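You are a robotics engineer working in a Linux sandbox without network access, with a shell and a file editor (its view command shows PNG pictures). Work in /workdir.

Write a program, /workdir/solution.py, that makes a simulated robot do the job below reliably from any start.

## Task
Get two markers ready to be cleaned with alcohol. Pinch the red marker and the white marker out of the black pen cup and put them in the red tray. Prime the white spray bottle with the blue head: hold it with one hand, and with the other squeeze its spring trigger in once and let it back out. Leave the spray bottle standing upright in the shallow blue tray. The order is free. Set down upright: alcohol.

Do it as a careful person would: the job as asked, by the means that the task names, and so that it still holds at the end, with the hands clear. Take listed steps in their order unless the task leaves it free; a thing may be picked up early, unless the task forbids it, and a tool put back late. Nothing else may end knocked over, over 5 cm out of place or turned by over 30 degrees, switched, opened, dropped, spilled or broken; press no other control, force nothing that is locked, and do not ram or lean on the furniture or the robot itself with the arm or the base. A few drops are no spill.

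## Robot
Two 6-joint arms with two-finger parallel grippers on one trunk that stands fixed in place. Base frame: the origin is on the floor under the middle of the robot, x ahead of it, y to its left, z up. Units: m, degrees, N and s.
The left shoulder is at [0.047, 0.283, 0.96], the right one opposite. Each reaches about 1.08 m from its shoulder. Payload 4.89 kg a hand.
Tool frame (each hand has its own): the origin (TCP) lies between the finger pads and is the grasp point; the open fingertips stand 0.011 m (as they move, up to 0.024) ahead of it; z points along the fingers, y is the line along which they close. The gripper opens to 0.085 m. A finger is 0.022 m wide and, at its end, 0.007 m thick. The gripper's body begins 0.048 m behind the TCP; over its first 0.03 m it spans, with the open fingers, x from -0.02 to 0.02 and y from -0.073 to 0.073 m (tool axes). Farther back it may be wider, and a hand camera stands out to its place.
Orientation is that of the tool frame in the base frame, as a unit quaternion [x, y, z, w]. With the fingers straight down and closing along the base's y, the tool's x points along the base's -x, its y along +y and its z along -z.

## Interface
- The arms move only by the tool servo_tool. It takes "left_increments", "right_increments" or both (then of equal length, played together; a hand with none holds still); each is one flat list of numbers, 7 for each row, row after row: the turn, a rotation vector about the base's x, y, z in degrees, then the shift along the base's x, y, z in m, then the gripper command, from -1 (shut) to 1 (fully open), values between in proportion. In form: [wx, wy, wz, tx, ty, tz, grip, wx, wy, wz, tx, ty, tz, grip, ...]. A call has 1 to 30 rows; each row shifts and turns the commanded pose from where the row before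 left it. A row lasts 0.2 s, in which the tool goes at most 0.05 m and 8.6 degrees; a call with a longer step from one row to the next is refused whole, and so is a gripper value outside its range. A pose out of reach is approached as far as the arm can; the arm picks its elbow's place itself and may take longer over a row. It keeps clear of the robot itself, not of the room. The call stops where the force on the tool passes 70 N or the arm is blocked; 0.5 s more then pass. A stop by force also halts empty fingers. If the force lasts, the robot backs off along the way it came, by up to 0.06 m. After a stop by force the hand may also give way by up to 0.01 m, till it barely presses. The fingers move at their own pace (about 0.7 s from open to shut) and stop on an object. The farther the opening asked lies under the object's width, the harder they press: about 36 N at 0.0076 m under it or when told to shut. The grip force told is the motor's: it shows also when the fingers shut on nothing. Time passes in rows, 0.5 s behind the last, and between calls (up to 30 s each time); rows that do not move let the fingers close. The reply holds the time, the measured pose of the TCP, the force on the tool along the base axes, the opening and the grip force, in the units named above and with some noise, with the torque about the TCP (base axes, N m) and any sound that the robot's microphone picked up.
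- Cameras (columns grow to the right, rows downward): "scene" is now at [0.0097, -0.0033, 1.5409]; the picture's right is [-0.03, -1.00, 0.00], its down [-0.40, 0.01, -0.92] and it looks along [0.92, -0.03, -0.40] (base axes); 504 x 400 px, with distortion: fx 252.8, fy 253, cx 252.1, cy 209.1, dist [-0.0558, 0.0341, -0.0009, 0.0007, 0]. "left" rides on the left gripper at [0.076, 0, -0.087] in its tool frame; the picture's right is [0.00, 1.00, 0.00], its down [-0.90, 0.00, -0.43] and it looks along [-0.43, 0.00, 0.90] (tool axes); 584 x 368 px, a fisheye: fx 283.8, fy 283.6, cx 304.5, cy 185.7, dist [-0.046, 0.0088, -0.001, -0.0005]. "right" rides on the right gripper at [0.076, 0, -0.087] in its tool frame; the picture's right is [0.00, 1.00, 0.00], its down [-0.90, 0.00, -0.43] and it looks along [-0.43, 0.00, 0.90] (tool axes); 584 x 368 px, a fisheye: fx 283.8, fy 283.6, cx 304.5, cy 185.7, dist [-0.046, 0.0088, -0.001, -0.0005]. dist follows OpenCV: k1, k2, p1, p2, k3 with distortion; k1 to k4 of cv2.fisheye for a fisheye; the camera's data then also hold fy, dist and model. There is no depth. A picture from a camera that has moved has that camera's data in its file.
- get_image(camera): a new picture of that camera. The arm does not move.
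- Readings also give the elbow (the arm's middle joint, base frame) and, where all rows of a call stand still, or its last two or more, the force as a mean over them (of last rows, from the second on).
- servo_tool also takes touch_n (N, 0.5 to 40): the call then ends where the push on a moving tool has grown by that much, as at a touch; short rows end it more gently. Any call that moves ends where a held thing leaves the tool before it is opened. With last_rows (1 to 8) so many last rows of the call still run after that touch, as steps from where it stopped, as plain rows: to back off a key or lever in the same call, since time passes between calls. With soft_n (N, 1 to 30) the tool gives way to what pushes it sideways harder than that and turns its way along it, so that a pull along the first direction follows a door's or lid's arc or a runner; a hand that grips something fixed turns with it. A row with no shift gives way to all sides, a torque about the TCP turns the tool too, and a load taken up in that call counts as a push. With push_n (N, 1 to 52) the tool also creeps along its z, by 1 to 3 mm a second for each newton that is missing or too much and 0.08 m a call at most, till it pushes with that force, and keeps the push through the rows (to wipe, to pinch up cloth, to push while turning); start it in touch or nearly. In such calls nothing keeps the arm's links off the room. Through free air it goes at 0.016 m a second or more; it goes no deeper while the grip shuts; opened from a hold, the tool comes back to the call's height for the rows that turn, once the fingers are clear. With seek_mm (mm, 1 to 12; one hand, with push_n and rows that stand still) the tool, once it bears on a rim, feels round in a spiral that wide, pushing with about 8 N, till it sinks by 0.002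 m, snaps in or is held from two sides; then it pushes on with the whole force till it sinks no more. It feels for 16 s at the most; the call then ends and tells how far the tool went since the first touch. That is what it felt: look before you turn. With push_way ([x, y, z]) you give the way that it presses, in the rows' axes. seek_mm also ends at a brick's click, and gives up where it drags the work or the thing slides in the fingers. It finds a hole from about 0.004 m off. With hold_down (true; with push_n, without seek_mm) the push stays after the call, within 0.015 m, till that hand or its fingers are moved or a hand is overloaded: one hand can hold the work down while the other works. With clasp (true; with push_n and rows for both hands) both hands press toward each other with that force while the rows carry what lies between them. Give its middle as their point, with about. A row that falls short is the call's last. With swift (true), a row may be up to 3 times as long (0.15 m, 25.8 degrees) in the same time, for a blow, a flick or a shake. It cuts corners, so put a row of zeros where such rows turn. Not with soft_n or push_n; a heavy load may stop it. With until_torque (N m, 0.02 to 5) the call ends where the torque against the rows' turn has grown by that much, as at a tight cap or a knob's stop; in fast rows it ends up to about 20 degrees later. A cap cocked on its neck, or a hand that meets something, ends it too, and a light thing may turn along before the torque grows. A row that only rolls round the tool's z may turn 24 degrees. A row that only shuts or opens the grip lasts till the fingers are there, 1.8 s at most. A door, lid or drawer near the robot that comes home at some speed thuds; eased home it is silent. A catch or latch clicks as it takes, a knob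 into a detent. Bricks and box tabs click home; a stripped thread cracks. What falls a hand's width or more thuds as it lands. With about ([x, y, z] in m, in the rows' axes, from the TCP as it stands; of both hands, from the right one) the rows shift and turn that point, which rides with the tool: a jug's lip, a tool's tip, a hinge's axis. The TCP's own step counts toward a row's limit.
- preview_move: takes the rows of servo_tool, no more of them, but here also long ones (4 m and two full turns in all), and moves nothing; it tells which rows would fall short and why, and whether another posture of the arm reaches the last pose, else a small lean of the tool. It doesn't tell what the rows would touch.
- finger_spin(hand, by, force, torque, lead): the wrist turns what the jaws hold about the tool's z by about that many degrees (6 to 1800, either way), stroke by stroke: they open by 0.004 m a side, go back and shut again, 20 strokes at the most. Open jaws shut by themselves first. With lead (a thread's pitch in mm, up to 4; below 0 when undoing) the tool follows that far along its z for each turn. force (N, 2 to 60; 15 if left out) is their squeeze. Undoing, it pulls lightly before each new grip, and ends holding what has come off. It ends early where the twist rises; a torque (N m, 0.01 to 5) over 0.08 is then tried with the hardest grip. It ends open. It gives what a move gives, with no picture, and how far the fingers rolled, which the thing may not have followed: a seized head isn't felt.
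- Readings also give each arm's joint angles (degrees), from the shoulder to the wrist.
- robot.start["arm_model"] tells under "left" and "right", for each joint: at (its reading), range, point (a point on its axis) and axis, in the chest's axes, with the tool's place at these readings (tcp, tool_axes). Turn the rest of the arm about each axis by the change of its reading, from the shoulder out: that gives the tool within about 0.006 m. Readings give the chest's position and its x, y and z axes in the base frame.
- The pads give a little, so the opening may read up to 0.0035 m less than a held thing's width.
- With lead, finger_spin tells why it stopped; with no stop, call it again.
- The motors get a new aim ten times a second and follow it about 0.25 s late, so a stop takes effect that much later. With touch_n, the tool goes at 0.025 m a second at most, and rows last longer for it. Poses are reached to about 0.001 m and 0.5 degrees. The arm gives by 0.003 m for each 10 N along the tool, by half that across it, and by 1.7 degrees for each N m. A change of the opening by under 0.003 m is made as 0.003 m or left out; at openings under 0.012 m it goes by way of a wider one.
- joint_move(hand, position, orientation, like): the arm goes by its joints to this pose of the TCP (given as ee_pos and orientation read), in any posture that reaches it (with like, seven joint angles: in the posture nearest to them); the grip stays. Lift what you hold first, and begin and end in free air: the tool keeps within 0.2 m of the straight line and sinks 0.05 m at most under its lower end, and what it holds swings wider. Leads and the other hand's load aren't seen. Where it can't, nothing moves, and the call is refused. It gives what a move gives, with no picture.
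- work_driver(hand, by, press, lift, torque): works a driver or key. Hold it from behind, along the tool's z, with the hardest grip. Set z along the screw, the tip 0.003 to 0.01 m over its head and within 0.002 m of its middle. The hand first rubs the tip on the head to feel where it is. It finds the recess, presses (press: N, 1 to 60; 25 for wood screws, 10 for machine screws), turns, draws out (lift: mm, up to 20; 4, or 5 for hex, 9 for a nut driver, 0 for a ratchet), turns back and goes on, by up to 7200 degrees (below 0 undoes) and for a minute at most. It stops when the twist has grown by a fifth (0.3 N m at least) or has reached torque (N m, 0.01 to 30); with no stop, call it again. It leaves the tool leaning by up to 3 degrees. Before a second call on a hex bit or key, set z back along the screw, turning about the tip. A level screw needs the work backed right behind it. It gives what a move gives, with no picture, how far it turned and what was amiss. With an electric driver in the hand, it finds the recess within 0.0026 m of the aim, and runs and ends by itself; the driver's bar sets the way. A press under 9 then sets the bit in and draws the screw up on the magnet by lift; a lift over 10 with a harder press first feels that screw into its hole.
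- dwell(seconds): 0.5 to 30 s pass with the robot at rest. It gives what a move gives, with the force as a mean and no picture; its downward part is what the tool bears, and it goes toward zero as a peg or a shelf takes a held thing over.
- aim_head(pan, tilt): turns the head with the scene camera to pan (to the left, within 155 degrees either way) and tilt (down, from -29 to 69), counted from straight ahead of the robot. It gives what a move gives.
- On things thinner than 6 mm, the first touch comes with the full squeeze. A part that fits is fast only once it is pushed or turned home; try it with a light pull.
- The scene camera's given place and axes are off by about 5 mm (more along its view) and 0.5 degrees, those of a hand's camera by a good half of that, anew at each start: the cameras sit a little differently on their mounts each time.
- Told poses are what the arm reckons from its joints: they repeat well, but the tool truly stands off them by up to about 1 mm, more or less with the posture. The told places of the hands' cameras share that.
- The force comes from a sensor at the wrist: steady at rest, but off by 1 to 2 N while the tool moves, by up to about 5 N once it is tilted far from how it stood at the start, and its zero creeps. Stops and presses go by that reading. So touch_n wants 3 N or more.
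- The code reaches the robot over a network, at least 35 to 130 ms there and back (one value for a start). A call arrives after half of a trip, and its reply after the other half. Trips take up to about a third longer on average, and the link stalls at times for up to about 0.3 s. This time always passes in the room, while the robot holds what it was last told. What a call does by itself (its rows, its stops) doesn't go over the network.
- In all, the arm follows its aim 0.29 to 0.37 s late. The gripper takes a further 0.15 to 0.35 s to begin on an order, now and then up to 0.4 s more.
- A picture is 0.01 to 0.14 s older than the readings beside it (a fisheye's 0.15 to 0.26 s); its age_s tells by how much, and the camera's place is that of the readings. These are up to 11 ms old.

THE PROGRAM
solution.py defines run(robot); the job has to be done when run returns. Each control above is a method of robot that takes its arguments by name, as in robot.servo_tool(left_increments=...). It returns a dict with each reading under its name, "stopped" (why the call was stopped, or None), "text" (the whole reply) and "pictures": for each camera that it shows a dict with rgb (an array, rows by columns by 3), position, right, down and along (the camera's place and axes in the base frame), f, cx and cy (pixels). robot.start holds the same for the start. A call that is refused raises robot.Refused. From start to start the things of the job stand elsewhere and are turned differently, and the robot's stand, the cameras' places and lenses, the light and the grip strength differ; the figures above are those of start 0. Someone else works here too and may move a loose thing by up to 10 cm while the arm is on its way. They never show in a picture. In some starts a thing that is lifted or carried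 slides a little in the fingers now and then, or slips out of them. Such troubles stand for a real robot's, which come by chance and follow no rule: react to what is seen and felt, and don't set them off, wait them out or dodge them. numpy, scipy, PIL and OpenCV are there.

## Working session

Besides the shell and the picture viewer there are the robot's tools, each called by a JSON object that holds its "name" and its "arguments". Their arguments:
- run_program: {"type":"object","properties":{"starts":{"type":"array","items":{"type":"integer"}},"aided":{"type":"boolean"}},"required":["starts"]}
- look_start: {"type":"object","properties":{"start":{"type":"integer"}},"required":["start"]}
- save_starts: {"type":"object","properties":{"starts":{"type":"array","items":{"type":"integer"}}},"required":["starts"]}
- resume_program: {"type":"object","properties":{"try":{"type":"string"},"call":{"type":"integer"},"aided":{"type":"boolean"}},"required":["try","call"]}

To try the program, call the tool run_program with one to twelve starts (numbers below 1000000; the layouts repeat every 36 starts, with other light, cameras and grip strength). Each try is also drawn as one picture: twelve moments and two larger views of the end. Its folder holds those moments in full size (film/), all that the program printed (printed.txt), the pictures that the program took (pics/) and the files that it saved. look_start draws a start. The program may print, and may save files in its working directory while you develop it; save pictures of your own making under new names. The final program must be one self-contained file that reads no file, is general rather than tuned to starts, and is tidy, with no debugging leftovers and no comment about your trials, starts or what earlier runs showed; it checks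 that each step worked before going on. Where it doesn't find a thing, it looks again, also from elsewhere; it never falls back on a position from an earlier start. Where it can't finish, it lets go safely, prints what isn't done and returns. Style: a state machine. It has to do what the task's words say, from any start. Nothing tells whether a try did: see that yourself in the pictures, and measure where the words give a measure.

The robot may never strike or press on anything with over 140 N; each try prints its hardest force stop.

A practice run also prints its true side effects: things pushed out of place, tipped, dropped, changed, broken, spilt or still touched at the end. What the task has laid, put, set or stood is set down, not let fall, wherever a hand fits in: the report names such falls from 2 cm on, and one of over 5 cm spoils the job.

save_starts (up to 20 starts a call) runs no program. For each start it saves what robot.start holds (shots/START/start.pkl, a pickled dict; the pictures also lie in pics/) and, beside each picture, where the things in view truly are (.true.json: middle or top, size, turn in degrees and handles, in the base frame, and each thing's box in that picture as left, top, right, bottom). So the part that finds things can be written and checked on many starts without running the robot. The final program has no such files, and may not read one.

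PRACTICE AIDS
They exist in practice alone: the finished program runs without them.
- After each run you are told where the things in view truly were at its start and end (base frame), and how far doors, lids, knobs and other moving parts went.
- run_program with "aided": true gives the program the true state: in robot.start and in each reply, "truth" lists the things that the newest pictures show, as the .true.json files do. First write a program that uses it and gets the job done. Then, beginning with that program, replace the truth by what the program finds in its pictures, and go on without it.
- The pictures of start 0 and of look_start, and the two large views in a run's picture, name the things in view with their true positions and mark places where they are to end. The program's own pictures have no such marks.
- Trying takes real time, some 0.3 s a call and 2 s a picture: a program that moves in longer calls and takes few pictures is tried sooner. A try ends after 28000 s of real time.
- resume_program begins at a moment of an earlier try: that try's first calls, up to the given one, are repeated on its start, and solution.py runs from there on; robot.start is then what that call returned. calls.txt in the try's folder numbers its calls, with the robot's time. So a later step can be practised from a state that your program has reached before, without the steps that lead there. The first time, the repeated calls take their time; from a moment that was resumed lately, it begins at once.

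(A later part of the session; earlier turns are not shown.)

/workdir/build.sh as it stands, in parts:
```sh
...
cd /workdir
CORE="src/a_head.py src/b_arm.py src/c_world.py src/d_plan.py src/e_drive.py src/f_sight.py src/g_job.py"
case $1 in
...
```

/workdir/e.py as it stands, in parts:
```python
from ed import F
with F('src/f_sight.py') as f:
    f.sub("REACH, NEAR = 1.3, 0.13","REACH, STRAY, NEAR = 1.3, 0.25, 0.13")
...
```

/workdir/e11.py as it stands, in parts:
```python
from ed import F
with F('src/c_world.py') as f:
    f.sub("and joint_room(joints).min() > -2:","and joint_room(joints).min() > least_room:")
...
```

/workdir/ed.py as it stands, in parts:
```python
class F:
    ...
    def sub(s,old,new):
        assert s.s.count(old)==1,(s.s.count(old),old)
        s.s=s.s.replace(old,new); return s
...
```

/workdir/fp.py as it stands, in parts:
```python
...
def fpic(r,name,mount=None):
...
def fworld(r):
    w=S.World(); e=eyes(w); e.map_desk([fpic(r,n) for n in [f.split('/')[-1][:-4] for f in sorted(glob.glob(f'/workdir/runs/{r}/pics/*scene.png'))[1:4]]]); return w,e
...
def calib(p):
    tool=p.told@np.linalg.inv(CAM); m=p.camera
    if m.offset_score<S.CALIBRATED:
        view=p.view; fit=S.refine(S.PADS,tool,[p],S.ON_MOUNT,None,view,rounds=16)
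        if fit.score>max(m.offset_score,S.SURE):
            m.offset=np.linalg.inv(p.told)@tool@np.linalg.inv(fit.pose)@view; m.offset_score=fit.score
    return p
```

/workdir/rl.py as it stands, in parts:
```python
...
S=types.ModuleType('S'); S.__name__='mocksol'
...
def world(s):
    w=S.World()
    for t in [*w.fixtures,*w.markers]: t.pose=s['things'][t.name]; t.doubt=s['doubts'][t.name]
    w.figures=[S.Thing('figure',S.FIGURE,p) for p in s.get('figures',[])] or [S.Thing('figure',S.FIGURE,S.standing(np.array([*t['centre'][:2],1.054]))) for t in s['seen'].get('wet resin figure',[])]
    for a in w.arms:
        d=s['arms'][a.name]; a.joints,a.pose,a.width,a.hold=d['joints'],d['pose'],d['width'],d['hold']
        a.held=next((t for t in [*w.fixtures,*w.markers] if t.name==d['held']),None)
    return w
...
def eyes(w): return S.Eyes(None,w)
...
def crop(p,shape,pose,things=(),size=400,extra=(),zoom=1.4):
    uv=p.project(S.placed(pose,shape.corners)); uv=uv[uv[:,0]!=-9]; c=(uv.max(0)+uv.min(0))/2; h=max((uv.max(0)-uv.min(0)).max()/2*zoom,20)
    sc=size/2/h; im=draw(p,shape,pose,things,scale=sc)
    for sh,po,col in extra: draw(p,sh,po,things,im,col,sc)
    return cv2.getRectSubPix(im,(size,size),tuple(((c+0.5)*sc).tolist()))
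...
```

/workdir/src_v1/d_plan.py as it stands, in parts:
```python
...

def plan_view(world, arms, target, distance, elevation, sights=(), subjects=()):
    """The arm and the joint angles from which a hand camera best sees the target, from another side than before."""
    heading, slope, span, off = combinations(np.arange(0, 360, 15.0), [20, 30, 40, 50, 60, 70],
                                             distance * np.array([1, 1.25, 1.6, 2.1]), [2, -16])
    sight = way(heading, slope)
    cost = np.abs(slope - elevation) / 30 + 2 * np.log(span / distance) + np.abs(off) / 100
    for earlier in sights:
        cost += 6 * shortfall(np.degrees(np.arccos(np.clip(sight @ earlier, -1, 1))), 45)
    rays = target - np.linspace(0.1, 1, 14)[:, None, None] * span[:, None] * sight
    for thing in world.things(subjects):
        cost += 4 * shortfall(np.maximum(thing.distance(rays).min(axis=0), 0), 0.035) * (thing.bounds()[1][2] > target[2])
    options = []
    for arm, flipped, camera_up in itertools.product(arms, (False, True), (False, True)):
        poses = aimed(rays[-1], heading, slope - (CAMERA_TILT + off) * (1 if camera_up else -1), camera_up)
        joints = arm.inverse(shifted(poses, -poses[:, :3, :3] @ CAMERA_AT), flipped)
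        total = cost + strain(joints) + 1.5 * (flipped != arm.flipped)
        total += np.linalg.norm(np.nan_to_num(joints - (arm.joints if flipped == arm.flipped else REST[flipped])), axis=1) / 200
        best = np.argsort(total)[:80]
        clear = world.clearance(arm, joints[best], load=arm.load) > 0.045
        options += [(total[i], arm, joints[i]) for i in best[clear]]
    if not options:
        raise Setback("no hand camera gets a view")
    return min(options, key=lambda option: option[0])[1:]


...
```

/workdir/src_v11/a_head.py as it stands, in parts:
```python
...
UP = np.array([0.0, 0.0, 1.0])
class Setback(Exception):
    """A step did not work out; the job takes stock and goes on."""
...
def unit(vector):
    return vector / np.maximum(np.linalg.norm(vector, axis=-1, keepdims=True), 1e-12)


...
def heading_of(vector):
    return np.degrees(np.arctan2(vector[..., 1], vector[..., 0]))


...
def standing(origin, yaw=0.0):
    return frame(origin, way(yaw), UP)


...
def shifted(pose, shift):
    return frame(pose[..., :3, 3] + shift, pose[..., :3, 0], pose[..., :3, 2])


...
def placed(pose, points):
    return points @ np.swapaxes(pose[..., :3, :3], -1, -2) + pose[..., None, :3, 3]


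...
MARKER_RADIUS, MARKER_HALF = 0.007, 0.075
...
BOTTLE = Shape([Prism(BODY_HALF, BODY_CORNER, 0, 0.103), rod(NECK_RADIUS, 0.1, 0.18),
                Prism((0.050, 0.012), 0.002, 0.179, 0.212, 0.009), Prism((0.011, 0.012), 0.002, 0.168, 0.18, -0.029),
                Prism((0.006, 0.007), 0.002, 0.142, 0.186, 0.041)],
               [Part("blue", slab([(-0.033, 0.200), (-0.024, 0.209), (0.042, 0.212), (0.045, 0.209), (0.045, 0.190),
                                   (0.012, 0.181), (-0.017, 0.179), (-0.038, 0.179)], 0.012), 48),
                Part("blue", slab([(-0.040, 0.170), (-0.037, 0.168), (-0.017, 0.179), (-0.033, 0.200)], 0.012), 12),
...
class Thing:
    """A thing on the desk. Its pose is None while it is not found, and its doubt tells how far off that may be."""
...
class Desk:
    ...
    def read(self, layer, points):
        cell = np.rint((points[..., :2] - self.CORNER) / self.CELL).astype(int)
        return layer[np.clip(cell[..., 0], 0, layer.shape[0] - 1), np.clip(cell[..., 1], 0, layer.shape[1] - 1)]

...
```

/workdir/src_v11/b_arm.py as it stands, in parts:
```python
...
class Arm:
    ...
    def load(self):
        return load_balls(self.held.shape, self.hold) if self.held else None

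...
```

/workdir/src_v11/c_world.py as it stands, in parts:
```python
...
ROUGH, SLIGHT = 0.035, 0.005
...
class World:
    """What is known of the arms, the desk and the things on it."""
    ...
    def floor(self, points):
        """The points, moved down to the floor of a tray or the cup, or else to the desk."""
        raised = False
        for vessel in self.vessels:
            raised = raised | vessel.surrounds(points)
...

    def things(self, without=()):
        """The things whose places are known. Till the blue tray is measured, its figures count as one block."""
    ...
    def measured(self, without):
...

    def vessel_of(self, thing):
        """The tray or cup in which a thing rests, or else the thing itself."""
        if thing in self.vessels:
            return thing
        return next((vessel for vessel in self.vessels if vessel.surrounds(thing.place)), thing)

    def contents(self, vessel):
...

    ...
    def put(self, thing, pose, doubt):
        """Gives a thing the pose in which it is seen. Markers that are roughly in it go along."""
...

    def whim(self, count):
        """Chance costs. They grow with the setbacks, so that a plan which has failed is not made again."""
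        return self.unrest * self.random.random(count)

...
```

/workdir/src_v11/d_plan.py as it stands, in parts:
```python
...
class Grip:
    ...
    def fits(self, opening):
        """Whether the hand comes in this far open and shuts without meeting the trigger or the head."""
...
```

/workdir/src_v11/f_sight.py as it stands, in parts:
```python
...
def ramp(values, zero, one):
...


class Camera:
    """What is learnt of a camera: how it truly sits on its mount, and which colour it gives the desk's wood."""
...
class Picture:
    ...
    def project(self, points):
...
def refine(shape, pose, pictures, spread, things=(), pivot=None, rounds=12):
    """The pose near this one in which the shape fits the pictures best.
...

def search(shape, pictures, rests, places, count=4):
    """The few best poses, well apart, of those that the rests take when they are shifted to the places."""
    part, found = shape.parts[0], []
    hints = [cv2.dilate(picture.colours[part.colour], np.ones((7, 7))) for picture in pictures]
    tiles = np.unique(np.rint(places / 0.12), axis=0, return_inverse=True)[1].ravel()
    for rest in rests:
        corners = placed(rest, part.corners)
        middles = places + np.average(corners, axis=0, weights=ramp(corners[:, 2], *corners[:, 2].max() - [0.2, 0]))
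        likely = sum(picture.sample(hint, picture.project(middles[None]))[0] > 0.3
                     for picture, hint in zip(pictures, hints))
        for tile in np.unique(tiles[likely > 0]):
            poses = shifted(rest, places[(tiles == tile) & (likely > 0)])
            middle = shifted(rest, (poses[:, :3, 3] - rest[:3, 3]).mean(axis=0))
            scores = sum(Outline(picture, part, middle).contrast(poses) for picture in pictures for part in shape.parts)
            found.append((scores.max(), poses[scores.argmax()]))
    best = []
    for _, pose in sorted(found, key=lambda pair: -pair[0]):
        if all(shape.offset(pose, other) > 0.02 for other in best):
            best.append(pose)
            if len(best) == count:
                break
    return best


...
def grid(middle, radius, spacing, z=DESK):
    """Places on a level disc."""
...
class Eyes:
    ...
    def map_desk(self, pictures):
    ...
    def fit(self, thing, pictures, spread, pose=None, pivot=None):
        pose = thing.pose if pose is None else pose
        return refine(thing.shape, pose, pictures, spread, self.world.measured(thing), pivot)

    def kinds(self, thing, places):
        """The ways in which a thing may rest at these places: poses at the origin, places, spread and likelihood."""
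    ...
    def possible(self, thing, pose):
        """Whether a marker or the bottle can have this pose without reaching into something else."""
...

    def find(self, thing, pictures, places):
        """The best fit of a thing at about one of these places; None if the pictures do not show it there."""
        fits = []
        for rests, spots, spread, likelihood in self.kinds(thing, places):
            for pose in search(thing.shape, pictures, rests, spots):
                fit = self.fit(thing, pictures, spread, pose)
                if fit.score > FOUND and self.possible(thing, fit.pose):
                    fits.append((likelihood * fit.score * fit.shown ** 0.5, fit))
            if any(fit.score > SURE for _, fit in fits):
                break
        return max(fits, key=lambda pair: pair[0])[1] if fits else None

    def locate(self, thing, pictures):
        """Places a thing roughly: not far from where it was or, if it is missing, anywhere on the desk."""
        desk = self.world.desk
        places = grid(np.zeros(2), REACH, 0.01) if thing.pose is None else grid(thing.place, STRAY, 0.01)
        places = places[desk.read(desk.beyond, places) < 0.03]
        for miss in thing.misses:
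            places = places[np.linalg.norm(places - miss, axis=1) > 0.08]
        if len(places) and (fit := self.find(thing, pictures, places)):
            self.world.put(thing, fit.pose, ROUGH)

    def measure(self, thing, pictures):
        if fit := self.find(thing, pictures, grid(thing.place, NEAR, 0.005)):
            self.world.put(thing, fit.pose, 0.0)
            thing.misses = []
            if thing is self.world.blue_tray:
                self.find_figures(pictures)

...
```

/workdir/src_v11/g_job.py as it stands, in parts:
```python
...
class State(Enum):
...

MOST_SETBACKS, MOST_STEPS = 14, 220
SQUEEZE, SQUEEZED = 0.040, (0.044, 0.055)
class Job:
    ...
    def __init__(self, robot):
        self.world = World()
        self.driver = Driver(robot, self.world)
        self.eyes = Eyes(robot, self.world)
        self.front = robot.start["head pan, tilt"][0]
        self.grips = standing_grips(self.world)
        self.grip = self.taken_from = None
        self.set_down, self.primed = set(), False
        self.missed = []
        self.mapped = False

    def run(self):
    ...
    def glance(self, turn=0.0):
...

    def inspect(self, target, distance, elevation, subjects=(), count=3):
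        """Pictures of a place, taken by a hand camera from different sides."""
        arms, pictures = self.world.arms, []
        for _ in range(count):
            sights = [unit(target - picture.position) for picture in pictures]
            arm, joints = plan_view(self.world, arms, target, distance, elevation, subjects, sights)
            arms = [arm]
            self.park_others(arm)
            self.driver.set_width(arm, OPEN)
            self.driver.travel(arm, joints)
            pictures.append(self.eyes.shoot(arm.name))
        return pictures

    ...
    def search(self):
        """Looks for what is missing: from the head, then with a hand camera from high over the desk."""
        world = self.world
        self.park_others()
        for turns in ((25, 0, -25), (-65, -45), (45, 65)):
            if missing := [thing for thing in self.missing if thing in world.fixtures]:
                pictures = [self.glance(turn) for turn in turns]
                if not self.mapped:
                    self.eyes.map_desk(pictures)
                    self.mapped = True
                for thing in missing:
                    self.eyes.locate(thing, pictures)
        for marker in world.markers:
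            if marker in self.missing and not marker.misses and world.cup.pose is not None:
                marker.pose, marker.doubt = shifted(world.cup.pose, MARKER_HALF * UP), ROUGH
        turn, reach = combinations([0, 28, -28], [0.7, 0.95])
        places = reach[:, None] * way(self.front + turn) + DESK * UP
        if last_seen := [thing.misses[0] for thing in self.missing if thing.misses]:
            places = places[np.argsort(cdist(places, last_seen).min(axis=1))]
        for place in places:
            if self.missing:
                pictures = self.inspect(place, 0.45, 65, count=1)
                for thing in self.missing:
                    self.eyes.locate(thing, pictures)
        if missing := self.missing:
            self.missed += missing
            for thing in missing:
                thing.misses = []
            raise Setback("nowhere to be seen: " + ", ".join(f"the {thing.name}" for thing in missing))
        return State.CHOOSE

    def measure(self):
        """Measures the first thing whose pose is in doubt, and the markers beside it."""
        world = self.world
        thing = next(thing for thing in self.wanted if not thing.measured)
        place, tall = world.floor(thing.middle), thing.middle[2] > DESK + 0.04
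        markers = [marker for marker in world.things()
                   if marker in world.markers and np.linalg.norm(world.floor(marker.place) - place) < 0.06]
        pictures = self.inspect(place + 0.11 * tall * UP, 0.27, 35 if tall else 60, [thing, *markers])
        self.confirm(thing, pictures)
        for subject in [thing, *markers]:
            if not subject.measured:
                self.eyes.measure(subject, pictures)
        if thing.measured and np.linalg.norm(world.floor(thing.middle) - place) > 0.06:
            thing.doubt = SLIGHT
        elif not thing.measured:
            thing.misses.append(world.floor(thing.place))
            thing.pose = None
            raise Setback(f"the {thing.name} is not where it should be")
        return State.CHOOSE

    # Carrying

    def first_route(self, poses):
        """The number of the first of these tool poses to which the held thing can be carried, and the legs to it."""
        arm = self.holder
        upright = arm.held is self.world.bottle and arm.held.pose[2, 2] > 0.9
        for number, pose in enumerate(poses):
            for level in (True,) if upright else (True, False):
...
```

View /workdir/v.png

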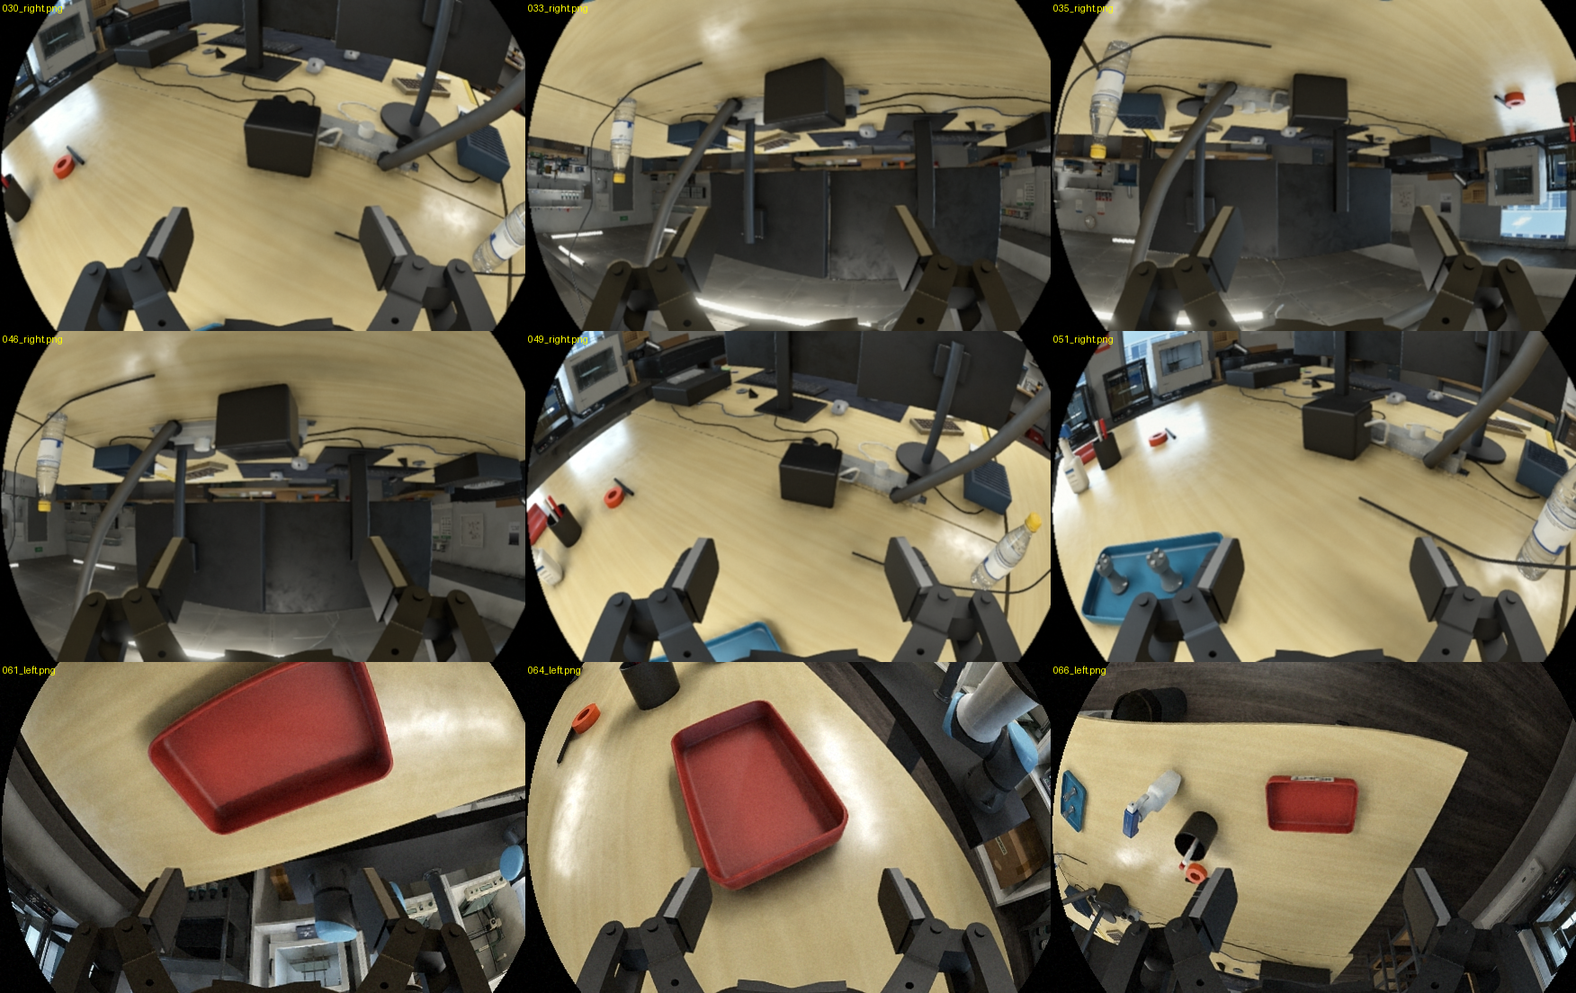

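```bash
cd /workdir && cat > t.py <<'E'
from fp import *
r='055_start196'
w,e=fworld(r)
sc=S.Camera()
P=[fpic(r,n,sc) for n in ('005_scene','007_scene','009_scene')]
desk=w.desk
places=S.grid(np.zeros(2),S.REACH,0.01); places=places[desk.read(desk.beyond,places)<0.03]
def cands(thing,P,places,count=4):
    for rests,spots,spread,lk in e.kinds(thing,places):
        for pose in S.search(thing.shape,P,rests,spots,count):
            f=e.fit(thing,P,spread,pose)
            if f.score>0.2: print('  ',thing.name,f.pose[:3,3],f.pose[:3,2],'score %.2f shown %.2f'%(f.score,f.shown), e.possible(thing,f.pose))
e.locate(w.bottle,P); e.locate(w.red_tray,P)
cands(w.cup,P,places)
print('with bottle as screen'); w.bottle.doubt=0
cands(w.cup,P,places); w.bottle.doubt=S.ROUGH
e.locate(w.cup,P); print(w.cup.place)
rc=S.Camera()
Q=[calib(fpic(r,n,rc)) for n in ('030_right','033_right','035_right')]
cands(w.cup,Q,S.grid(w.cup.place,S.NEAR,0.005))
e.measure(w.cup,Q); print(w.cup.place,w.cup.doubt)
for m in w.markers: cands(m,Q,S.grid(w.cup.place,S.NEAR,0.005))
ims=[crop(p,S.CUP,w.cup.pose,(),300,zoom=2.2) for p in Q]+[crop(P[1],S.CUP,w.cup.pose,(),300,zoom=2.2),crop(P[1],S.CUP,S.standing(np.array([0.81,0.18,1.05])),(),300,zoom=2.2)]
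cv2.imwrite('v.png',np.hstack(ims)[:,:,::-1])
E
python3 t.py
```

```text
   pen cup [0.802 0.187 1.05 ] [0. 0. 1.] score 0.47 shown 1.00 True
   pen cup [ 1.277 -0.34   1.05 ] [0. 0. 1.] score 0.49 shown 1.00 True
   pen cup [ 1.284 -0.287  1.05 ] [0. 0. 1.] score 0.45 shown 1.00 True
   pen cup [0.801 0.187 1.05 ] [0. 0. 1.] score 0.47 shown 1.00 True
with bottle as screen
   pen cup [0.803 0.187 1.05 ] [0. 0. 1.] score 0.63 shown 0.71 True
   pen cup [ 1.277 -0.34   1.05 ] [0. 0. 1.] score 0.49 shown 1.00 True
   pen cup [ 1.284 -0.287  1.05 ] [0. 0. 1.] score 0.45 shown 1.00 True
   pen cup [0.801 0.186 1.05 ] [0. 0. 1.] score 0.64 shown 0.70 True
[ 1.277 -0.34   1.05 ]
   pen cup [ 1.308 -0.313  1.05 ] [0. 0. 1.] score 0.37 shown 1.00 True
   pen cup [ 1.336 -0.292  1.05 ] [0. 0. 1.] score 0.22 shown 1.00 True
   pen cup [ 1.257 -0.35   1.05 ] [0. 0. 1.] score 0.22 shown 1.00 True
   pen cup [ 1.365 -0.345  1.05 ] [0. 0. 1.] score 0.26 shown 1.00 True
[ 1.308 -0.313  1.05 ] 0.0
   white marker [ 1.408 -0.418  1.057] [-0.267  0.964  0.   ] score 0.20 shown 0.90 True
   white marker [ 1.411 -0.428  1.057] [-0.211  0.978  0.   ] score 0.23 shown 0.92 True
   white marker [ 1.377 -0.427  1.071] [-0.659 -0.68   0.322] score 0.24 shown 0.94 False
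   white marker [ 1.417 -0.247  1.081] [-0.998 -0.004  0.058] score 0.46 shown 0.44 True
```

View /workdir/v.png

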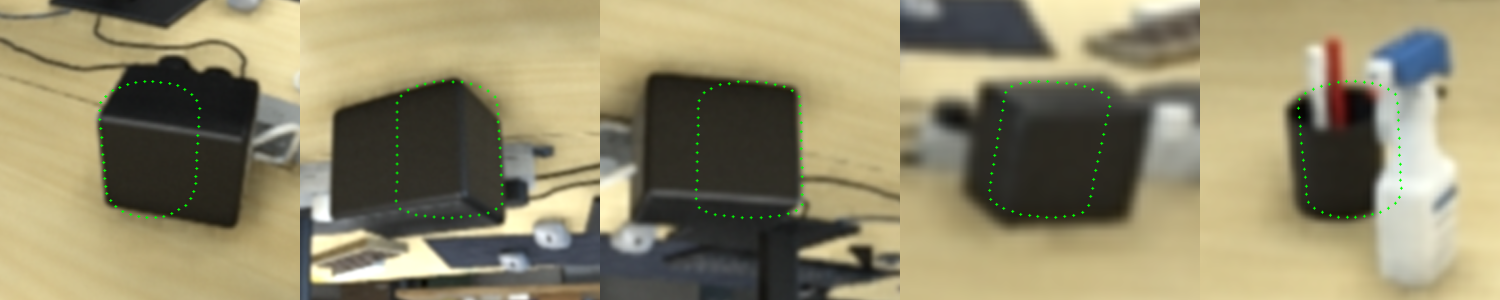

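```bash
cd /workdir && cat > marg.py <<'E'
from fp import *
import sys, os
from multiprocessing import Pool
cv2.setNumThreads(1)
def one(r):
    names=[f.split('/')[-1][:-4] for f in sorted(glob.glob(f'/workdir/runs/{r}/pics/*scene.png'))[1:4]]
    if len(names)<3 or int(names[2][:3])>20: return None
    sc=S.Camera(); P=[fpic(r,n,sc) for n in names]
    w=S.World(); e=eyes(w); e.map_desk(P); desk=w.desk
    places=S.grid(np.zeros(2),S.REACH,0.01); places=places[desk.read(desk.beyond,places)<0.03]
    out={}
    for thing in w.fixtures:
        c=[]
        rests,spots,spread,lk=e.kinds(thing,places)[0]
        for pose in S.search(thing.shape,P,rests,spots,5):
            f=e.fit(thing,P,spread,pose); c.append((f.score*f.shown**.5,f.score,f.shown,f.pose))
        out[thing.name]=sorted(c,key=lambda x:-x[0])
    return r,names,out
if __name__=='__main__':
    seen={}
    for d in sorted(glob.glob('/workdir/runs/*_start*')):
        r=d.split('/')[-1]
        if len(glob.glob(d+'/pics/*scene.png'))>=4 and int(r[:3])>=13: seen[r.split('_')[1]]=r
    print(len(seen))
    with Pool(2) as p: R=[x for x in p.map(one,list(seen.values()),chunksize=4) if x]
    pickle.dump(R,open('marg.pkl','wb'))
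E
OMP_NUM_THREADS=1 OPENBLAS_NUM_THREADS=1 timeout 570 python3 marg.py; grep -h "\* measure pen cup" runs/0[2-5]*/log.txt | grep -o " [0-9.]*/[0-9.]* ERR" | awk -F'[ /]' '{print $2}' | sort -n | awk '{a[NR]=$1} END{print NR,a[1],a[2],a[3],a[4],a[int(NR/10)],a[int(NR/2)],a[NR]}'
```

```text
169
51 0.49 0.52 0.53 0.54 0.55 0.66 0.78
```

```bash
cd /workdir && cat > t.py <<'E'
import pickle,numpy as np
np.set_printoptions(precision=2,suppress=True)
R=pickle.load(open('marg.pkl','rb')); print(len(R))
for name in ('spray bottle','red tray','pen cup','blue tray'):
    rows=[]
    for r,names,o in R:
        c=o[name]
        if not c: rows.append((-1,r,0,0,None,None)); continue
        b=c[0]; rv=[x for x in c if np.linalg.norm(x[3][:2,3]-b[3][:2,3])>0.15]
        rows.append((b[0]-(rv[0][0] if rv else 0),r,b[0],rv[0][0] if rv else 0,b[3][:2,3],rv[0][3][:2,3] if rv else None))
    rows.sort(key=lambda x:x[0]); print(name,'best: min %.2f med %.2f'%(min(x[2] for x in rows),np.median([x[2] for x in rows])),'rival max %.2f'%max(x[3] for x in rows), 'max r %.2f'%max(np.hypot(*x[4]) for x in rows))
    for x in rows[:6]: print('   %.2f %s L%d best %.2f rival %.2f'%(x[0],x[1],int(x[1].split('start')[1])%36,x[2],x[3]),x[4],x[5])
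E
python3 t.py
```

```text
168
spray bottle best: min 0.36 med 0.55 rival max 0.00 max r 1.11
   0.36 035_start121 L13 best 0.36 rival 0.00 [0.99 0.04] None
   0.37 016_start85 L13 best 0.37 rival 0.00 [0.97 0.04] None
   0.39 043_start142 L34 best 0.39 rival 0.00 [ 0.87 -0.18] None
   0.39 035_start113 L5 best 0.39 rival 0.00 [1.01 0.05] None
   0.41 047_start162 L18 best 0.41 rival 0.00 [ 0.7  -0.03] None
   0.41 055_start193 L13 best 0.41 rival 0.00 [0.96 0.02] None
red tray best: min 0.36 med 0.59 rival max 0.00 max r 1.13
   0.36 042_start1007 L35 best 0.36 rival 0.00 [0.78 0.5 ] None
   0.38 055_start196 L16 best 0.38 rival 0.00 [0.67 0.46] None
   0.38 043_start141 L33 best 0.38 rival 0.00 [1.01 0.43] None
   0.39 043_start138 L30 best 0.39 rival 0.00 [0.91 0.46] None
   0.40 051_start174 L30 best 0.40 rival 0.00 [0.93 0.45] None
   0.41 016_start79 L7 best 0.41 rival 0.00 [0.67 0.4 ] None
pen cup best: min 0.49 med 0.78 rival max 0.53 max r 1.32
   0.02 055_start196 L16 best 0.49 rival 0.47 [ 1.28 -0.34] [0.8  0.19]
   0.09 047_start162 L18 best 0.54 rival 0.45 [0.76 0.14] [ 1.26 -0.34]
   0.13 016_start79 L7 best 0.57 rival 0.44 [0.75 0.13] [ 1.24 -0.34]
   0.13 055_start195 L15 best 0.66 rival 0.52 [0.76 0.17] [ 1.25 -0.37]
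   0.15 047_start168 L24 best 0.66 rival 0.51 [0.79 0.13] [ 1.28 -0.36]
   0.17 055_start200 L20 best 0.60 rival 0.43 [0.75 0.08] [ 1.26 -0.42]
blue tray best: min 0.28 med 0.46 rival max 0.00 max r 1.06
   0.28 016_start82 L10 best 0.28 rival 0.00 [ 0.83 -0.16] None
   0.29 024_start97 L25 best 0.29 rival 0.00 [ 0.8  -0.37] None
   0.30 055_start197 L17 best 0.30 rival 0.00 [ 0.87 -0.4 ] None
   0.31 035_start122 L14 best 0.31 rival 0.00 [ 0.87 -0.24] None
   0.31 034_start101 L29 best 0.31 rival 0.00 [ 0.94 -0.33] None
   0.32 037_start133 L25 best 0.32 rival 0.00 [ 0.81 -0.38] None
```

```bash
cd /workdir && grep -n "mount" src/b_arm.py | head -4; grep -n "class Thing" -A32 src/a_head.py; cat > t.py <<'E'
import pickle,numpy as np
np.set_printoptions(precision=2,suppress=True)
R=pickle.load(open('marg.pkl','rb'))
d=lambda p:min(np.hypot(p[0]-.047,p[1]-s*.283) for s in (1,-1))
for name in ('spray bottle','red tray','pen cup','blue tray'):
    best=sorted(d(o[name][0][3][:2,3]) for r,n,o in R if not (r.endswith('196') and name=='pen cup'))
    print(name,np.array(best[-3:]))
rv=[(d(x[3][:2,3]),x[0],r,x[3][:2,3]) for r,n,o in R for x in o['pen cup'] if x[1]>0.25 and np.linalg.norm(x[3][:2,3]-o['pen cup'][0][3][:2,3])>0.15 and not r.endswith('196')]
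rv.sort(key=lambda x:x[0]); print(len(rv))
for x in rv[:14]: print('%.2f %.2f'%x[:2],x[2],int(x[2].split('start')[1])%36,x[3])
E
python3 t.py
```

```text
71:        self.mount = MOUNT * self.mirror
207:class Thing:
208-    """A thing on the desk. Its pose is None while it is not found, and its doubt tells how far off that may be."""
209-
210-    def __init__(self, name, shape, pose=None, doubt=0.0):
211-        self.name, self.shape, self.pose, self.doubt = name, shape, pose, doubt
212-        self.misses = []  # Where it was looked for in vain.
213-
214-    @property
215-    def measured(self):
216-        return self.pose is not None and not self.doubt
217-
218-    @property
219-    def place(self):
220-        return self.pose[:3, 3]
221-
222-    @property
223-    def middle(self):
224-        return np.mean(self.bounds(), axis=0)
225-
226-    @property
227-    def upright(self):
228-        return self.pose[2, 2] > 0.99
229-
230-    @property
231-    def lowest(self):
232-        return self.bounds()[0][2] + self.doubt
233-
234-    def local(self, points):
235-        return (points - self.place) @ self.pose[:3, :3]
236-
237-    def bounds(self):
238-        corners = placed(self.pose, self.shape.corners)
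239-        return corners.min(axis=0) - self.doubt, corners.max(axis=0) + self.doubt
spray bottle [1.04 1.05 1.06]
red tray [0.99 1.   1.  ]
pen cup [0.85 0.85 0.86]
blue tray [0.96 0.97 0.97]
277
0.14 0.33 042_start1092 12 [ 0.18 -0.31]
0.59 0.23 051_start164 20 [0.45 0.72]
0.61 0.22 055_start200 20 [0.47 0.72]
0.61 0.23 047_start162 18 [0.42 0.77]
0.64 0.24 042_start1009 1 [0.53 0.71]
0.65 0.20 025_start109 1 [0.54 0.71]
0.65 0.22 051_start171 27 [0.5  0.75]
0.65 0.29 048_start176 32 [0.56 0.69]
0.66 0.21 016_start79 7 [0.51 0.75]
0.67 0.21 025_start100 28 [0.51 0.76]
0.67 0.20 047_start168 24 [0.53 0.75]
0.67 0.25 055_start200 20 [0.56 0.71]
0.67 0.20 013_start60 24 [0.52 0.76]
0.67 0.21 035_start118 10 [0.51 0.77]
```

```bash
cd /workdir && grep -n "^MOUNT" src/b_arm.py; cat >> t.py <<'E'
print('strong')
st=[x for x in rv if x[1]>0.33]; print(len(st))
for x in st[:8]: print('%.2f %.2f'%x[:2],x[2],int(x[2].split('start')[1])%36,x[3])
print('near, by score'); 
for x in sorted([x for x in rv if x[0]<1.12],key=lambda x:-x[1])[:8]: print('%.2f %.2f'%x[:2],x[2],int(x[2].split('start')[1])%36,x[3])
E
python3 t.py | sed -n '/strong/,$p'
```

```text
4:MOUNT = np.array([0.06, 0.42, 0.96])
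strong
111
0.14 0.33 042_start1092 12 [ 0.18 -0.31]
1.04 0.37 046_start156 12 [ 0.64 -1.14]
1.05 0.39 017_start84 12 [ 0.67 -1.12]
1.05 0.36 036_start120 12 [ 0.68 -1.12]
1.05 0.43 017_start84 12 [ 0.63 -1.16]
1.05 0.44 036_start120 12 [ 0.64 -1.16]
1.06 0.38 042_start1092 12 [ 0.68 -1.13]
1.06 0.45 036_start1020 12 [ 0.68 -1.13]
near, by score
1.06 0.45 036_start1020 12 [ 0.68 -1.13]
1.05 0.44 036_start120 12 [ 0.64 -1.16]
1.05 0.43 017_start84 12 [ 0.63 -1.16]
1.08 0.42 054_start192 12 [ 0.69 -1.14]
1.06 0.41 042_start1092 12 [ 0.64 -1.17]
1.06 0.40 036_start1056 12 [ 0.64 -1.16]
1.05 0.39 017_start84 12 [ 0.67 -1.12]
1.06 0.38 042_start1092 12 [ 0.68 -1.13]
```

```bash
cd /workdir && cat > t.py <<'E'
from fp import *
import time
r='055_start196'
w,e=fworld(r)
cams={'left':S.Camera(),'right':S.Camera()}
w.bottle.pose=S.standing(np.array([0.683,0.094,1.05]),157); w.red_tray.pose=S.standing(np.array([0.671,0.449,1.05]),-78); w.blue_tray.pose=S.standing(np.array([0.851,-0.426,1.05]),-31)
desk=w.desk
places=S.grid(np.zeros(2),S.REACH,0.01); places=places[desk.read(desk.beyond,places)<0.03]
for cup in ([1.308,-0.313,1.05],[0.81,0.18,1.05]):
  w.cup.pose=S.standing(np.array(cup)); print('cup',cup)
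  for n in ('057_right','072_right','075_right','106_right','108_right','111_right','113_right'):
    p=calib(fpic(r,n,cams[n.split('_')[1]])); s=n
    for m in w.markers:
        f=e.find(m,[p],places)
        s+=' | %s '%m.name[:3]+('-' if not f else '%s z%.2f %.2f/%.2f'%(np.round(f.pose[:3,3],2),f.pose[2,2],f.score,f.shown))
    print(s)
E
python3 t.py; grep -h "\* locate \(red\|white\) marker" runs/0[1-5]*/log.txt | cut -c1-130 | tail -22
```

```text
cup [1.308, -0.313, 1.05]
057_right | whi [ 0.87 -0.34  1.06] z0.00 0.55/0.49 | red -
072_right | whi [ 0.86 -0.34  1.06] z0.00 0.55/0.49 | red -
075_right | whi [0.8  0.27 1.06] z0.00 0.63/1.00 | red [0.83 0.25 1.06] z0.00 0.57/1.00
106_right | whi [ 0.89 -0.35  1.06] z0.00 0.55/0.49 | red -
108_right | whi [0.8  0.27 1.06] z0.00 0.62/1.00 | red [0.83 0.25 1.06] z0.00 0.58/1.00
111_right | whi [ 0.86 -0.52  1.06] z0.00 0.61/0.49 | red -
113_right | whi [0.86 0.48 1.06] z0.00 0.70/1.00 | red [0.9  0.48 1.06] z0.00 0.77/1.00
cup [0.81, 0.18, 1.05]
057_right | whi [ 0.87 -0.34  1.06] z0.00 0.55/0.49 | red -
072_right | whi [ 0.86 -0.34  1.06] z0.00 0.55/0.49 | red -
075_right | whi [0.8  0.2  1.13] z1.00 0.61/0.93 | red [0.82 0.18 1.13] z1.00 0.77/0.78
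106_right | whi [ 0.89 -0.35  1.06] z0.00 0.55/0.49 | red -
108_right | whi [0.8  0.19 1.13] z1.00 0.62/0.92 | red [0.82 0.18 1.13] z1.00 0.77/0.78
111_right | whi [ 0.86 -0.52  1.06] z0.00 0.60/0.49 | red -
113_right | whi [0.8  0.2  1.13] z1.00 0.69/0.51 | red [0.83 0.2  1.13] z1.00 0.87/0.53
  * locate red marker [0.666, 0.321, 1.061] z[-0.33, 0.94, 0.0] y109 0.27/0.46 ERR [-25, -28, 0] off 37
  * locate red marker none
  * locate red marker none
  * locate red marker none
  * locate red marker none
  * locate red marker none
  * locate red marker none
  * locate red marker none
  * locate red marker none
  * locate red marker [0.806, -0.055, 1.057] z[-0.16, 0.99, 0.0] y99 0.85/0.46 ERR [60, -131, -62] off 157
  * locate red marker none
  * locate red marker [0.662, -0.043, 1.057] z[0.62, 0.78, 0.0] y51 0.84/0.64 ERR [-84, -119, -62] off 158
  * locate red marker none
  * locate red marker none
  * locate red marker none
  * locate red marker none
  * locate red marker none
  * locate red marker none
  * locate white marker [0.657, -0.289, 1.057] z[0.55, 0.83, 0.0] y56 0.58/0.99 ERR [-117, -369, -72] off 393
  * locate white marker [0.492, 0.121, 1.057] z[-0.12, 0.99, 0.0] y97 0.59/0.75 ERR [-261, 29, -72] off 273
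  * locate white marker [0.813, -0.351, 1.057] z[0.58, 0.82, 0.0] y55 0.74/0.35 ERR [39, -431, -72] off 438
  * locate white marker [0.774, 0.218, 1.057] z[0.17, 0.98, 0.0] y80 0.77/1.00 ERR [21, 126, -72] off 146
```

```bash
cd /workdir && grep -n "def plan_view" -A42 src/d_plan.py; cat > occ.py <<'E'
from fp import *
import sys
def painted(r,names,pose):
    sc=S.Camera(); P=[]
    for n in names:
        p=fpic(r,n,sc)
        for part in S.BOTTLE.parts[::-1]:
            uv=p.project(S.placed(pose,part.corners)); m=np.zeros(p.rgb.shape[:2],np.float32)
            cv2.fillConvexPoly(m,cv2.convexHull(np.rint(uv*16).astype(np.int32)),1.0,shift=4); m=cv2.GaussianBlur(m,(0,0),0.9)[...,None]
            p.rgb=(p.rgb*(1-m)+m*np.array((60,100,160) if part.colour=='blue' else (215,215,205))).astype(np.float32)
        P.append(p)
    return P
R={r:(n,o) for r,n,o in pickle.load(open('marg.pkl','rb'))}
for r in ('055_start195','047_start168','054_start192','036_start1020','055_start200','054_start189'):
    names,o=R[r]; cup=o['pen cup'][0][3][:3,3]; s=r
    for off in (-0.04,-0.02,0,0.02,0.04):
        d=S.unit(cup*[1,1,0]); pose=S.standing(cup-0.13*d+off*np.cross(S.UP,d),S.heading_of(d)+90)
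        P=painted(r,names,pose); w=S.World(); e=eyes(w); e.map_desk(P)
        w.bottle.pose=S.shifted(pose,np.array([0.006,0.006,0])); w.bottle.doubt=S.ROUGH
        e.locate(w.cup,P); s+=' %4s'%('none' if w.cup.pose is None else '%.0f'%(1000*np.linalg.norm(w.cup.place-cup)))
    print(s,flush=True)
E
python3 occ.py
```

```text
8:def plan_view(world, arms, target, distance, elevation, subjects=(), sights=(), legs=None):
9-    """The arm and the joint angles from which a hand camera best sees the target, from another side than before.
10-
11-    With legs, on which the other arm brings its load there, the view keeps clear of them and is from that hand's side.
12-    """
13-    heading, slope, span, off = combinations(np.arange(0, 360, 15.0), [15, 25, 35, 45, 55, 65],
14-                                             distance * np.array([1, 1.25, 1.6, 2.1]), [-10, 4, -22])
15-    sight = way(heading, slope)
16-    cost = np.abs(slope - elevation) / 30 + 2 * np.log(span / distance) + np.abs(off + 10) / 20 + world.whim(len(off))
17-    for earlier in sights:
18-        cost += 6 * shortfall(np.degrees(np.arccos(np.clip(sight @ earlier, -1, 1))), 45)
19-    rays = target - np.linspace(0.1, 1, 14)[:, None, None] * span[:, None] * sight
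20-    for thing in world.things(subjects):
21-        if thing.bounds()[1][2] > target[2]:
22-            cost += 4 * shortfall(np.maximum(thing.distance(rays).min(axis=0), 0), 0.035)
23-    partner = None
24-    if legs:
25-        holder, path = world.other(arms[0]), np.vstack(legs)
26-        partner = holder.cloud(np.vstack([path[::3], path[-1]]), load=holder.load)
27-        gaps = holder.cloud(path[-1]).distance(rays[3:].reshape(-1, 3)).reshape(-1, len(span)).min(axis=0)
28-        cost += 6 * shortfall(np.maximum(gaps, 0), 0.05)
29-        cost += 5 * shortfall(np.abs(sight @ holder.forward(path[-1])[:3, 1]), 0.8)
30-    options = []
31-    for arm, flipped, camera_up in itertools.product(arms, (False, True), (False, True)):
32-        poses = aimed(rays[-1], heading, slope - (CAMERA_TILT + off) * (1 if camera_up else -1), camera_up)
33-        joints = arm.inverse(shifted(poses, -poses[:, :3, :3] @ CAMERA_AT), flipped)
34-        start = arm.joints if flipped == arm.flipped else REST[flipped]
35-        travel = np.linalg.norm(np.nan_to_num(joints - start), axis=1)
36-        total = cost + strain(joints) + 1.5 * (flipped != arm.flipped) + travel / 200
37-        best = np.argsort(total)[:min(150, np.isfinite(total).sum())]
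38-        clear = world.clearance(arm, joints[best], OPEN, partner=partner) > 0.045
39-        options += [(total[i], arm, joints[i]) for i in best[clear]]
40-    if not options:
41-        raise Setback("no hand camera gets a view")
42-    return min(options, key=lambda option: option[0])[1:]
43-
44-
45-# ---------------------------------------------------------------- plans for the markers
46-
47-PINCH_OPEN, PINCH_RELEASE, PINCH_RUN = 0.040, 0.023, 0.07
48-LAY_HOVER = 0.055
49-
50-Pinch = namedtuple("Pinch", "cost arm flipped pose lift")
055_start195  735  735  735  735  735
047_start168  684  684  684  684  684
054_start192    2  717  717  717    0
036_start1020  712  712  712  712    7
055_start200  703  703  703  703  703
054_start189    2    2    2    7    2
```

```bash
cd /workdir && python3 - <<'E'
from ed import F
with F('src/f_sight.py') as f:
    f.sub('''        pose = thing.pose if pose is None else pose
        return refine(thing.shape, pose, pictures, spread, self.world.measured(thing), pivot)
''','''        pose = thing.pose if pose is None else pose
        return refine(thing.shape, pose, pictures, spread, self.world.screens(thing), pivot)
''')
    f.sub('''    def find(self, thing, pictures, places):
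        """The best fit of a thing at about one of these places; None if the pictures do not show it there."""
''','''    def find(self, thing, pictures, places, count=4):
        """The best fit of a thing at about one of these places; None if the pictures do not show it there.

        What lies toward the end of the arms' reach, or beyond it, is more likely to be a look-alike.
        """
''')
    f.sub('''search(thing.shape, pictures, rests, spots):''','''search(thing.shape, pictures, rests, spots, count):''')
    f.sub('''                    fits.append((likelihood * fit.score * fit.shown ** 0.5, fit))
''','''                    distance = min(np.linalg.norm(fit.pose[:3, 3] - arm.mount) for arm in self.world.arms)
                    fits.append((likelihood * ramp(distance, 1.5, 0.85) * fit.score * fit.shown ** 0.5, fit))
''')
    f.sub('''def search(shape, pictures, rests, places, count=4):''','''def search(shape, pictures, rests, places, count):''')
    f.sub('''(fit := self.find(thing, pictures, places)):
            self.world.put(thing, fit.pose, ROUGH)''','''(fit := self.find(thing, pictures, places, count=8)):
            self.world.put(thing, fit.pose, ROUGH)''')
    f.sub('''            thing.misses = []
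''','')
with F('src/c_world.py') as f:
    f.sub('''    def vessel_of(self, thing):
''','''    def screens(self, without):
        """What counts as hiding other things from a camera: what is measured, and the tall bottle once it is found."""
        return [Thing(thing.name, thing.shape, thing.pose) for thing in self.things([without])
                if thing.measured or thing is self.bottle]

    def vessel_of(self, thing):
''')
E
grep -n "def find\|def locate\|def measure\|def search" dev/*.py mock.py; python3 occ.py
```

```text
dev/truth_eyes.py:28:    def locate(s, thing, pictures): thing.pose, thing.doubt = s.true_pose(thing), ROUGH
dev/truth_eyes.py:29:    def measure(s, thing, pictures):
dev/truth_eyes.py:38:    def find_slid(s, arm, own, sides): return None
dev/watch.py:32:    def find(s, *a, **k):
dev/watch.py:34:    def locate(s, thing, pictures): super().locate(thing, pictures); s.tell("locate", thing, s.found)
dev/watch.py:35:    def measure(s, thing, pictures):
dev/watch.py:43:    def find_slid(s, arm, own, sides):
055_start195    5    4   42    9    6
047_start168    7    8   10    5    3
054_start192    3    6    7    4    2
036_start1020    2    1    9    2    2
055_start200    6    6    5    9    4
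054_start189    3    3    1    5    1
```

```bash
cd /workdir && python3 - <<'E'
from ed import F
with F('src/c_world.py') as f:
    f.sub('''    def whim(self, count):
''','''    def expect_in_cup(self, marker):
        marker.pose, marker.doubt = shifted(self.cup.pose, MARKER_HALF * UP), ROUGH

    def whim(self, count):
''')
with F('src/g_job.py') as f:
    f.sub("MOST_SETBACKS, MOST_STEPS = 14, 220","MOST_SETBACKS, MOST_STEPS, MOST_MISSES = 14, 220, 3")
    f.sub("        self.mapped = False\n","        self.mapped = self.cup_proven = False\n")
    f.sub('''subjects=(), count=3):
        """Pictures of a place, taken by a hand camera from different sides."""
        arms, pictures = self.world.arms, []
        for _ in range(count):''','''subjects=()):
        """Three pictures of a place, taken by a hand camera from different sides."""
        arms, pictures = self.world.arms, []
        for _ in range(3):''')
    f.sub('''if thing in world.fixtures]:
                pictures = [self.glance(turn)''','''if thing in world.fixtures and len(thing.misses) < 2]:
                pictures = [self.glance(turn)''')
    f.sub('''                marker.pose, marker.doubt = shifted(world.cup.pose, MARKER_HALF * UP), ROUGH
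''','''                world.expect_in_cup(marker)
''')
    f.sub("self.inspect(place, 0.45, 65, count=1)","self.inspect(place, 0.45, 65)")
    f.sub('''            self.missed += missing
            for thing in missing:
                thing.misses = []
            raise Setback("nowhere to be seen: " + ", ".join(f"the {thing.name}" for thing in missing))
        return State.CHOOSE
''','''            for thing in missing:
                self.end_search(thing)
            raise Setback("nowhere to be seen: " + ", ".join(f"the {thing.name}" for thing in missing))
        return State.CHOOSE

    def end_search(self, thing):
        self.missed.append(thing)
        thing.misses = []

    def miss(self, thing, why):
        """Has the thing searched for elsewhere. A search that has followed several false leads counts as failed."""
        thing.misses.append(self.world.floor(thing.place))
        thing.pose = None
        if len(thing.misses) > MOST_MISSES:
            self.end_search(thing)
        raise Setback(why)
''')
    f.sub('''        """Measures the first thing whose pose is in doubt, and the markers beside it."""
        world = self.world
        thing = next(thing for thing in self.wanted if not thing.measured)
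''','''        """Measures the first thing whose pose is in doubt, and the markers beside it.

        A black thing counts as the pen cup only once a marker has been seen in it.
        """
        world = self.world
        thing = next(thing for thing in self.wanted if not thing.measured)
        if on_trial := thing is world.cup and not self.cup_proven:
            for marker in world.markers:
                world.expect_in_cup(marker)
''')
    f.sub('''        if thing.measured and np.linalg.norm(world.floor(thing.middle) - place) > 0.06:
            thing.doubt = SLIGHT
        elif not thing.measured:
            thing.misses.append(world.floor(thing.place))
            thing.pose = None
            raise Setback(f"the {thing.name} is not where it should be")
        return State.CHOOSE
''','''        if not thing.measured:
            self.miss(thing, f"the {thing.name} is not where it should be")
        if np.linalg.norm(world.floor(thing.middle) - place) > 0.06:
            thing.doubt = SLIGHT
        elif on_trial:
            self.cup_proven = any(marker.measured for marker in world.contents(thing))
            if not self.cup_proven:
                self.miss(thing, "what looked like the pen cup holds no marker")
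        for subject in [thing, *markers]:
            if subject.measured:
                subject.misses = []
        return State.CHOOSE
''')
E
cat build.sh; cat dev/force_shoulder.py; sed -n 20,42p dev/watch.py; ls dev
```

```text
#!/bin/bash
cd /workdir
CORE="src/a_head.py src/b_arm.py src/c_world.py src/d_plan.py src/e_drive.py src/f_sight.py src/g_job.py"
case $1 in
mock) cat $CORE dev/logged.py dev/truth_eyes.py dev/tail.py > mocksol.py;;
dev) cat $CORE dev/logged.py dev/watch.py dev/tail.py $2 > solution.py;;
final) cat $CORE > solution.py;;
esac

Job.waiting = property(lambda s: [])
_best = Job.best_grip
def _forced(s):
    s.turn = getattr(s, "turn", 0) + 1
    if s.turn > 2: raise SystemExit
    ok = [g for g in s.grips if not g.flipped and g.width == 0.042 and np.isfinite(grip_cost(s.world, g, s.world.bottle.pose[None])[0])]
    ok.sort(key=lambda g: abs(g.pose[0, 2]) * (1 if s.turn == 1 else -1))
    return next((g for g in ok if next(plan_regrip(s.world, g, s.remaining_costs()), None) is not None), None) or _best(s)
Job.best_grip = _forced
_run = run
def run(robot):
    try: _run(robot)
    except SystemExit: pass
        log("  *", what, thing.name, thing.place.round(3).tolist(), f"z{thing.pose[:3, 2].round(2).tolist()} y{heading_of(thing.pose[:3, 0]):.0f}", f"{fit.score:.2f}/{fit.shown:.2f}" if fit else "-", e)
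    def shoot(s, camera):
        picture = super().shoot(camera); w = s.world
        pickle.dump(dict(n=s.robot.n, camera=camera, truth=s.robot.truth, pic=s.robot.reply["pictures"][camera], seen=s.robot.seen, mount=picture.camera.offset, figures=[f.pose for f in w.figures],
                         arms={a.name: dict(joints=a.joints, pose=a.pose, width=a.width, held=a.held and a.held.name, hold=a.hold) for a in w.arms},
                         things={t.name: t.pose for t in [*w.fixtures, *w.markers]}, doubts={t.name: t.doubt for t in [*w.fixtures, *w.markers]}), open(f"state_{s.robot.n:03d}.pkl", "wb"))
        return picture
    def map_desk(s, pictures):
        super().map_desk(pictures); d = s.world.desk
        np.savez_compressed("desk.npz", top=d.beyond < 0, bare=d.room > 0)
    def fit(s, *a, **k):
        s.last = super().fit(*a, **k); s.all = getattr(s, "all", []) + [s.last]; return s.last
    def find(s, *a, **k):
        s.found = super().find(*a, **k); return s.found
    def locate(s, thing, pictures): super().locate(thing, pictures); s.tell("locate", thing, s.found)
    def measure(s, thing, pictures):
        super().measure(thing, pictures); s.tell("measure", thing, s.found)
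        if thing is s.world.blue_tray:
            for f in s.world.figures: s.tell("measure", f, s.fit(f, pictures, ROUND))
    def has_moved(s, thing, pictures, tolerance):
        r = super().has_moved(thing, pictures, tolerance)
        if r or tolerance < 0.03: log("  * moved?", thing.name, r, f"{s.last.score:.2f}/{s.last.shown:.2f} d{1000 * apart(s.last.pose, thing.pose)[0]:.0f}")
        return r
exp1.py
extra.py
force_shoulder.py
logged.py
probe.py
shift.py
tail.py
truth_eyes.py
watch.py
```

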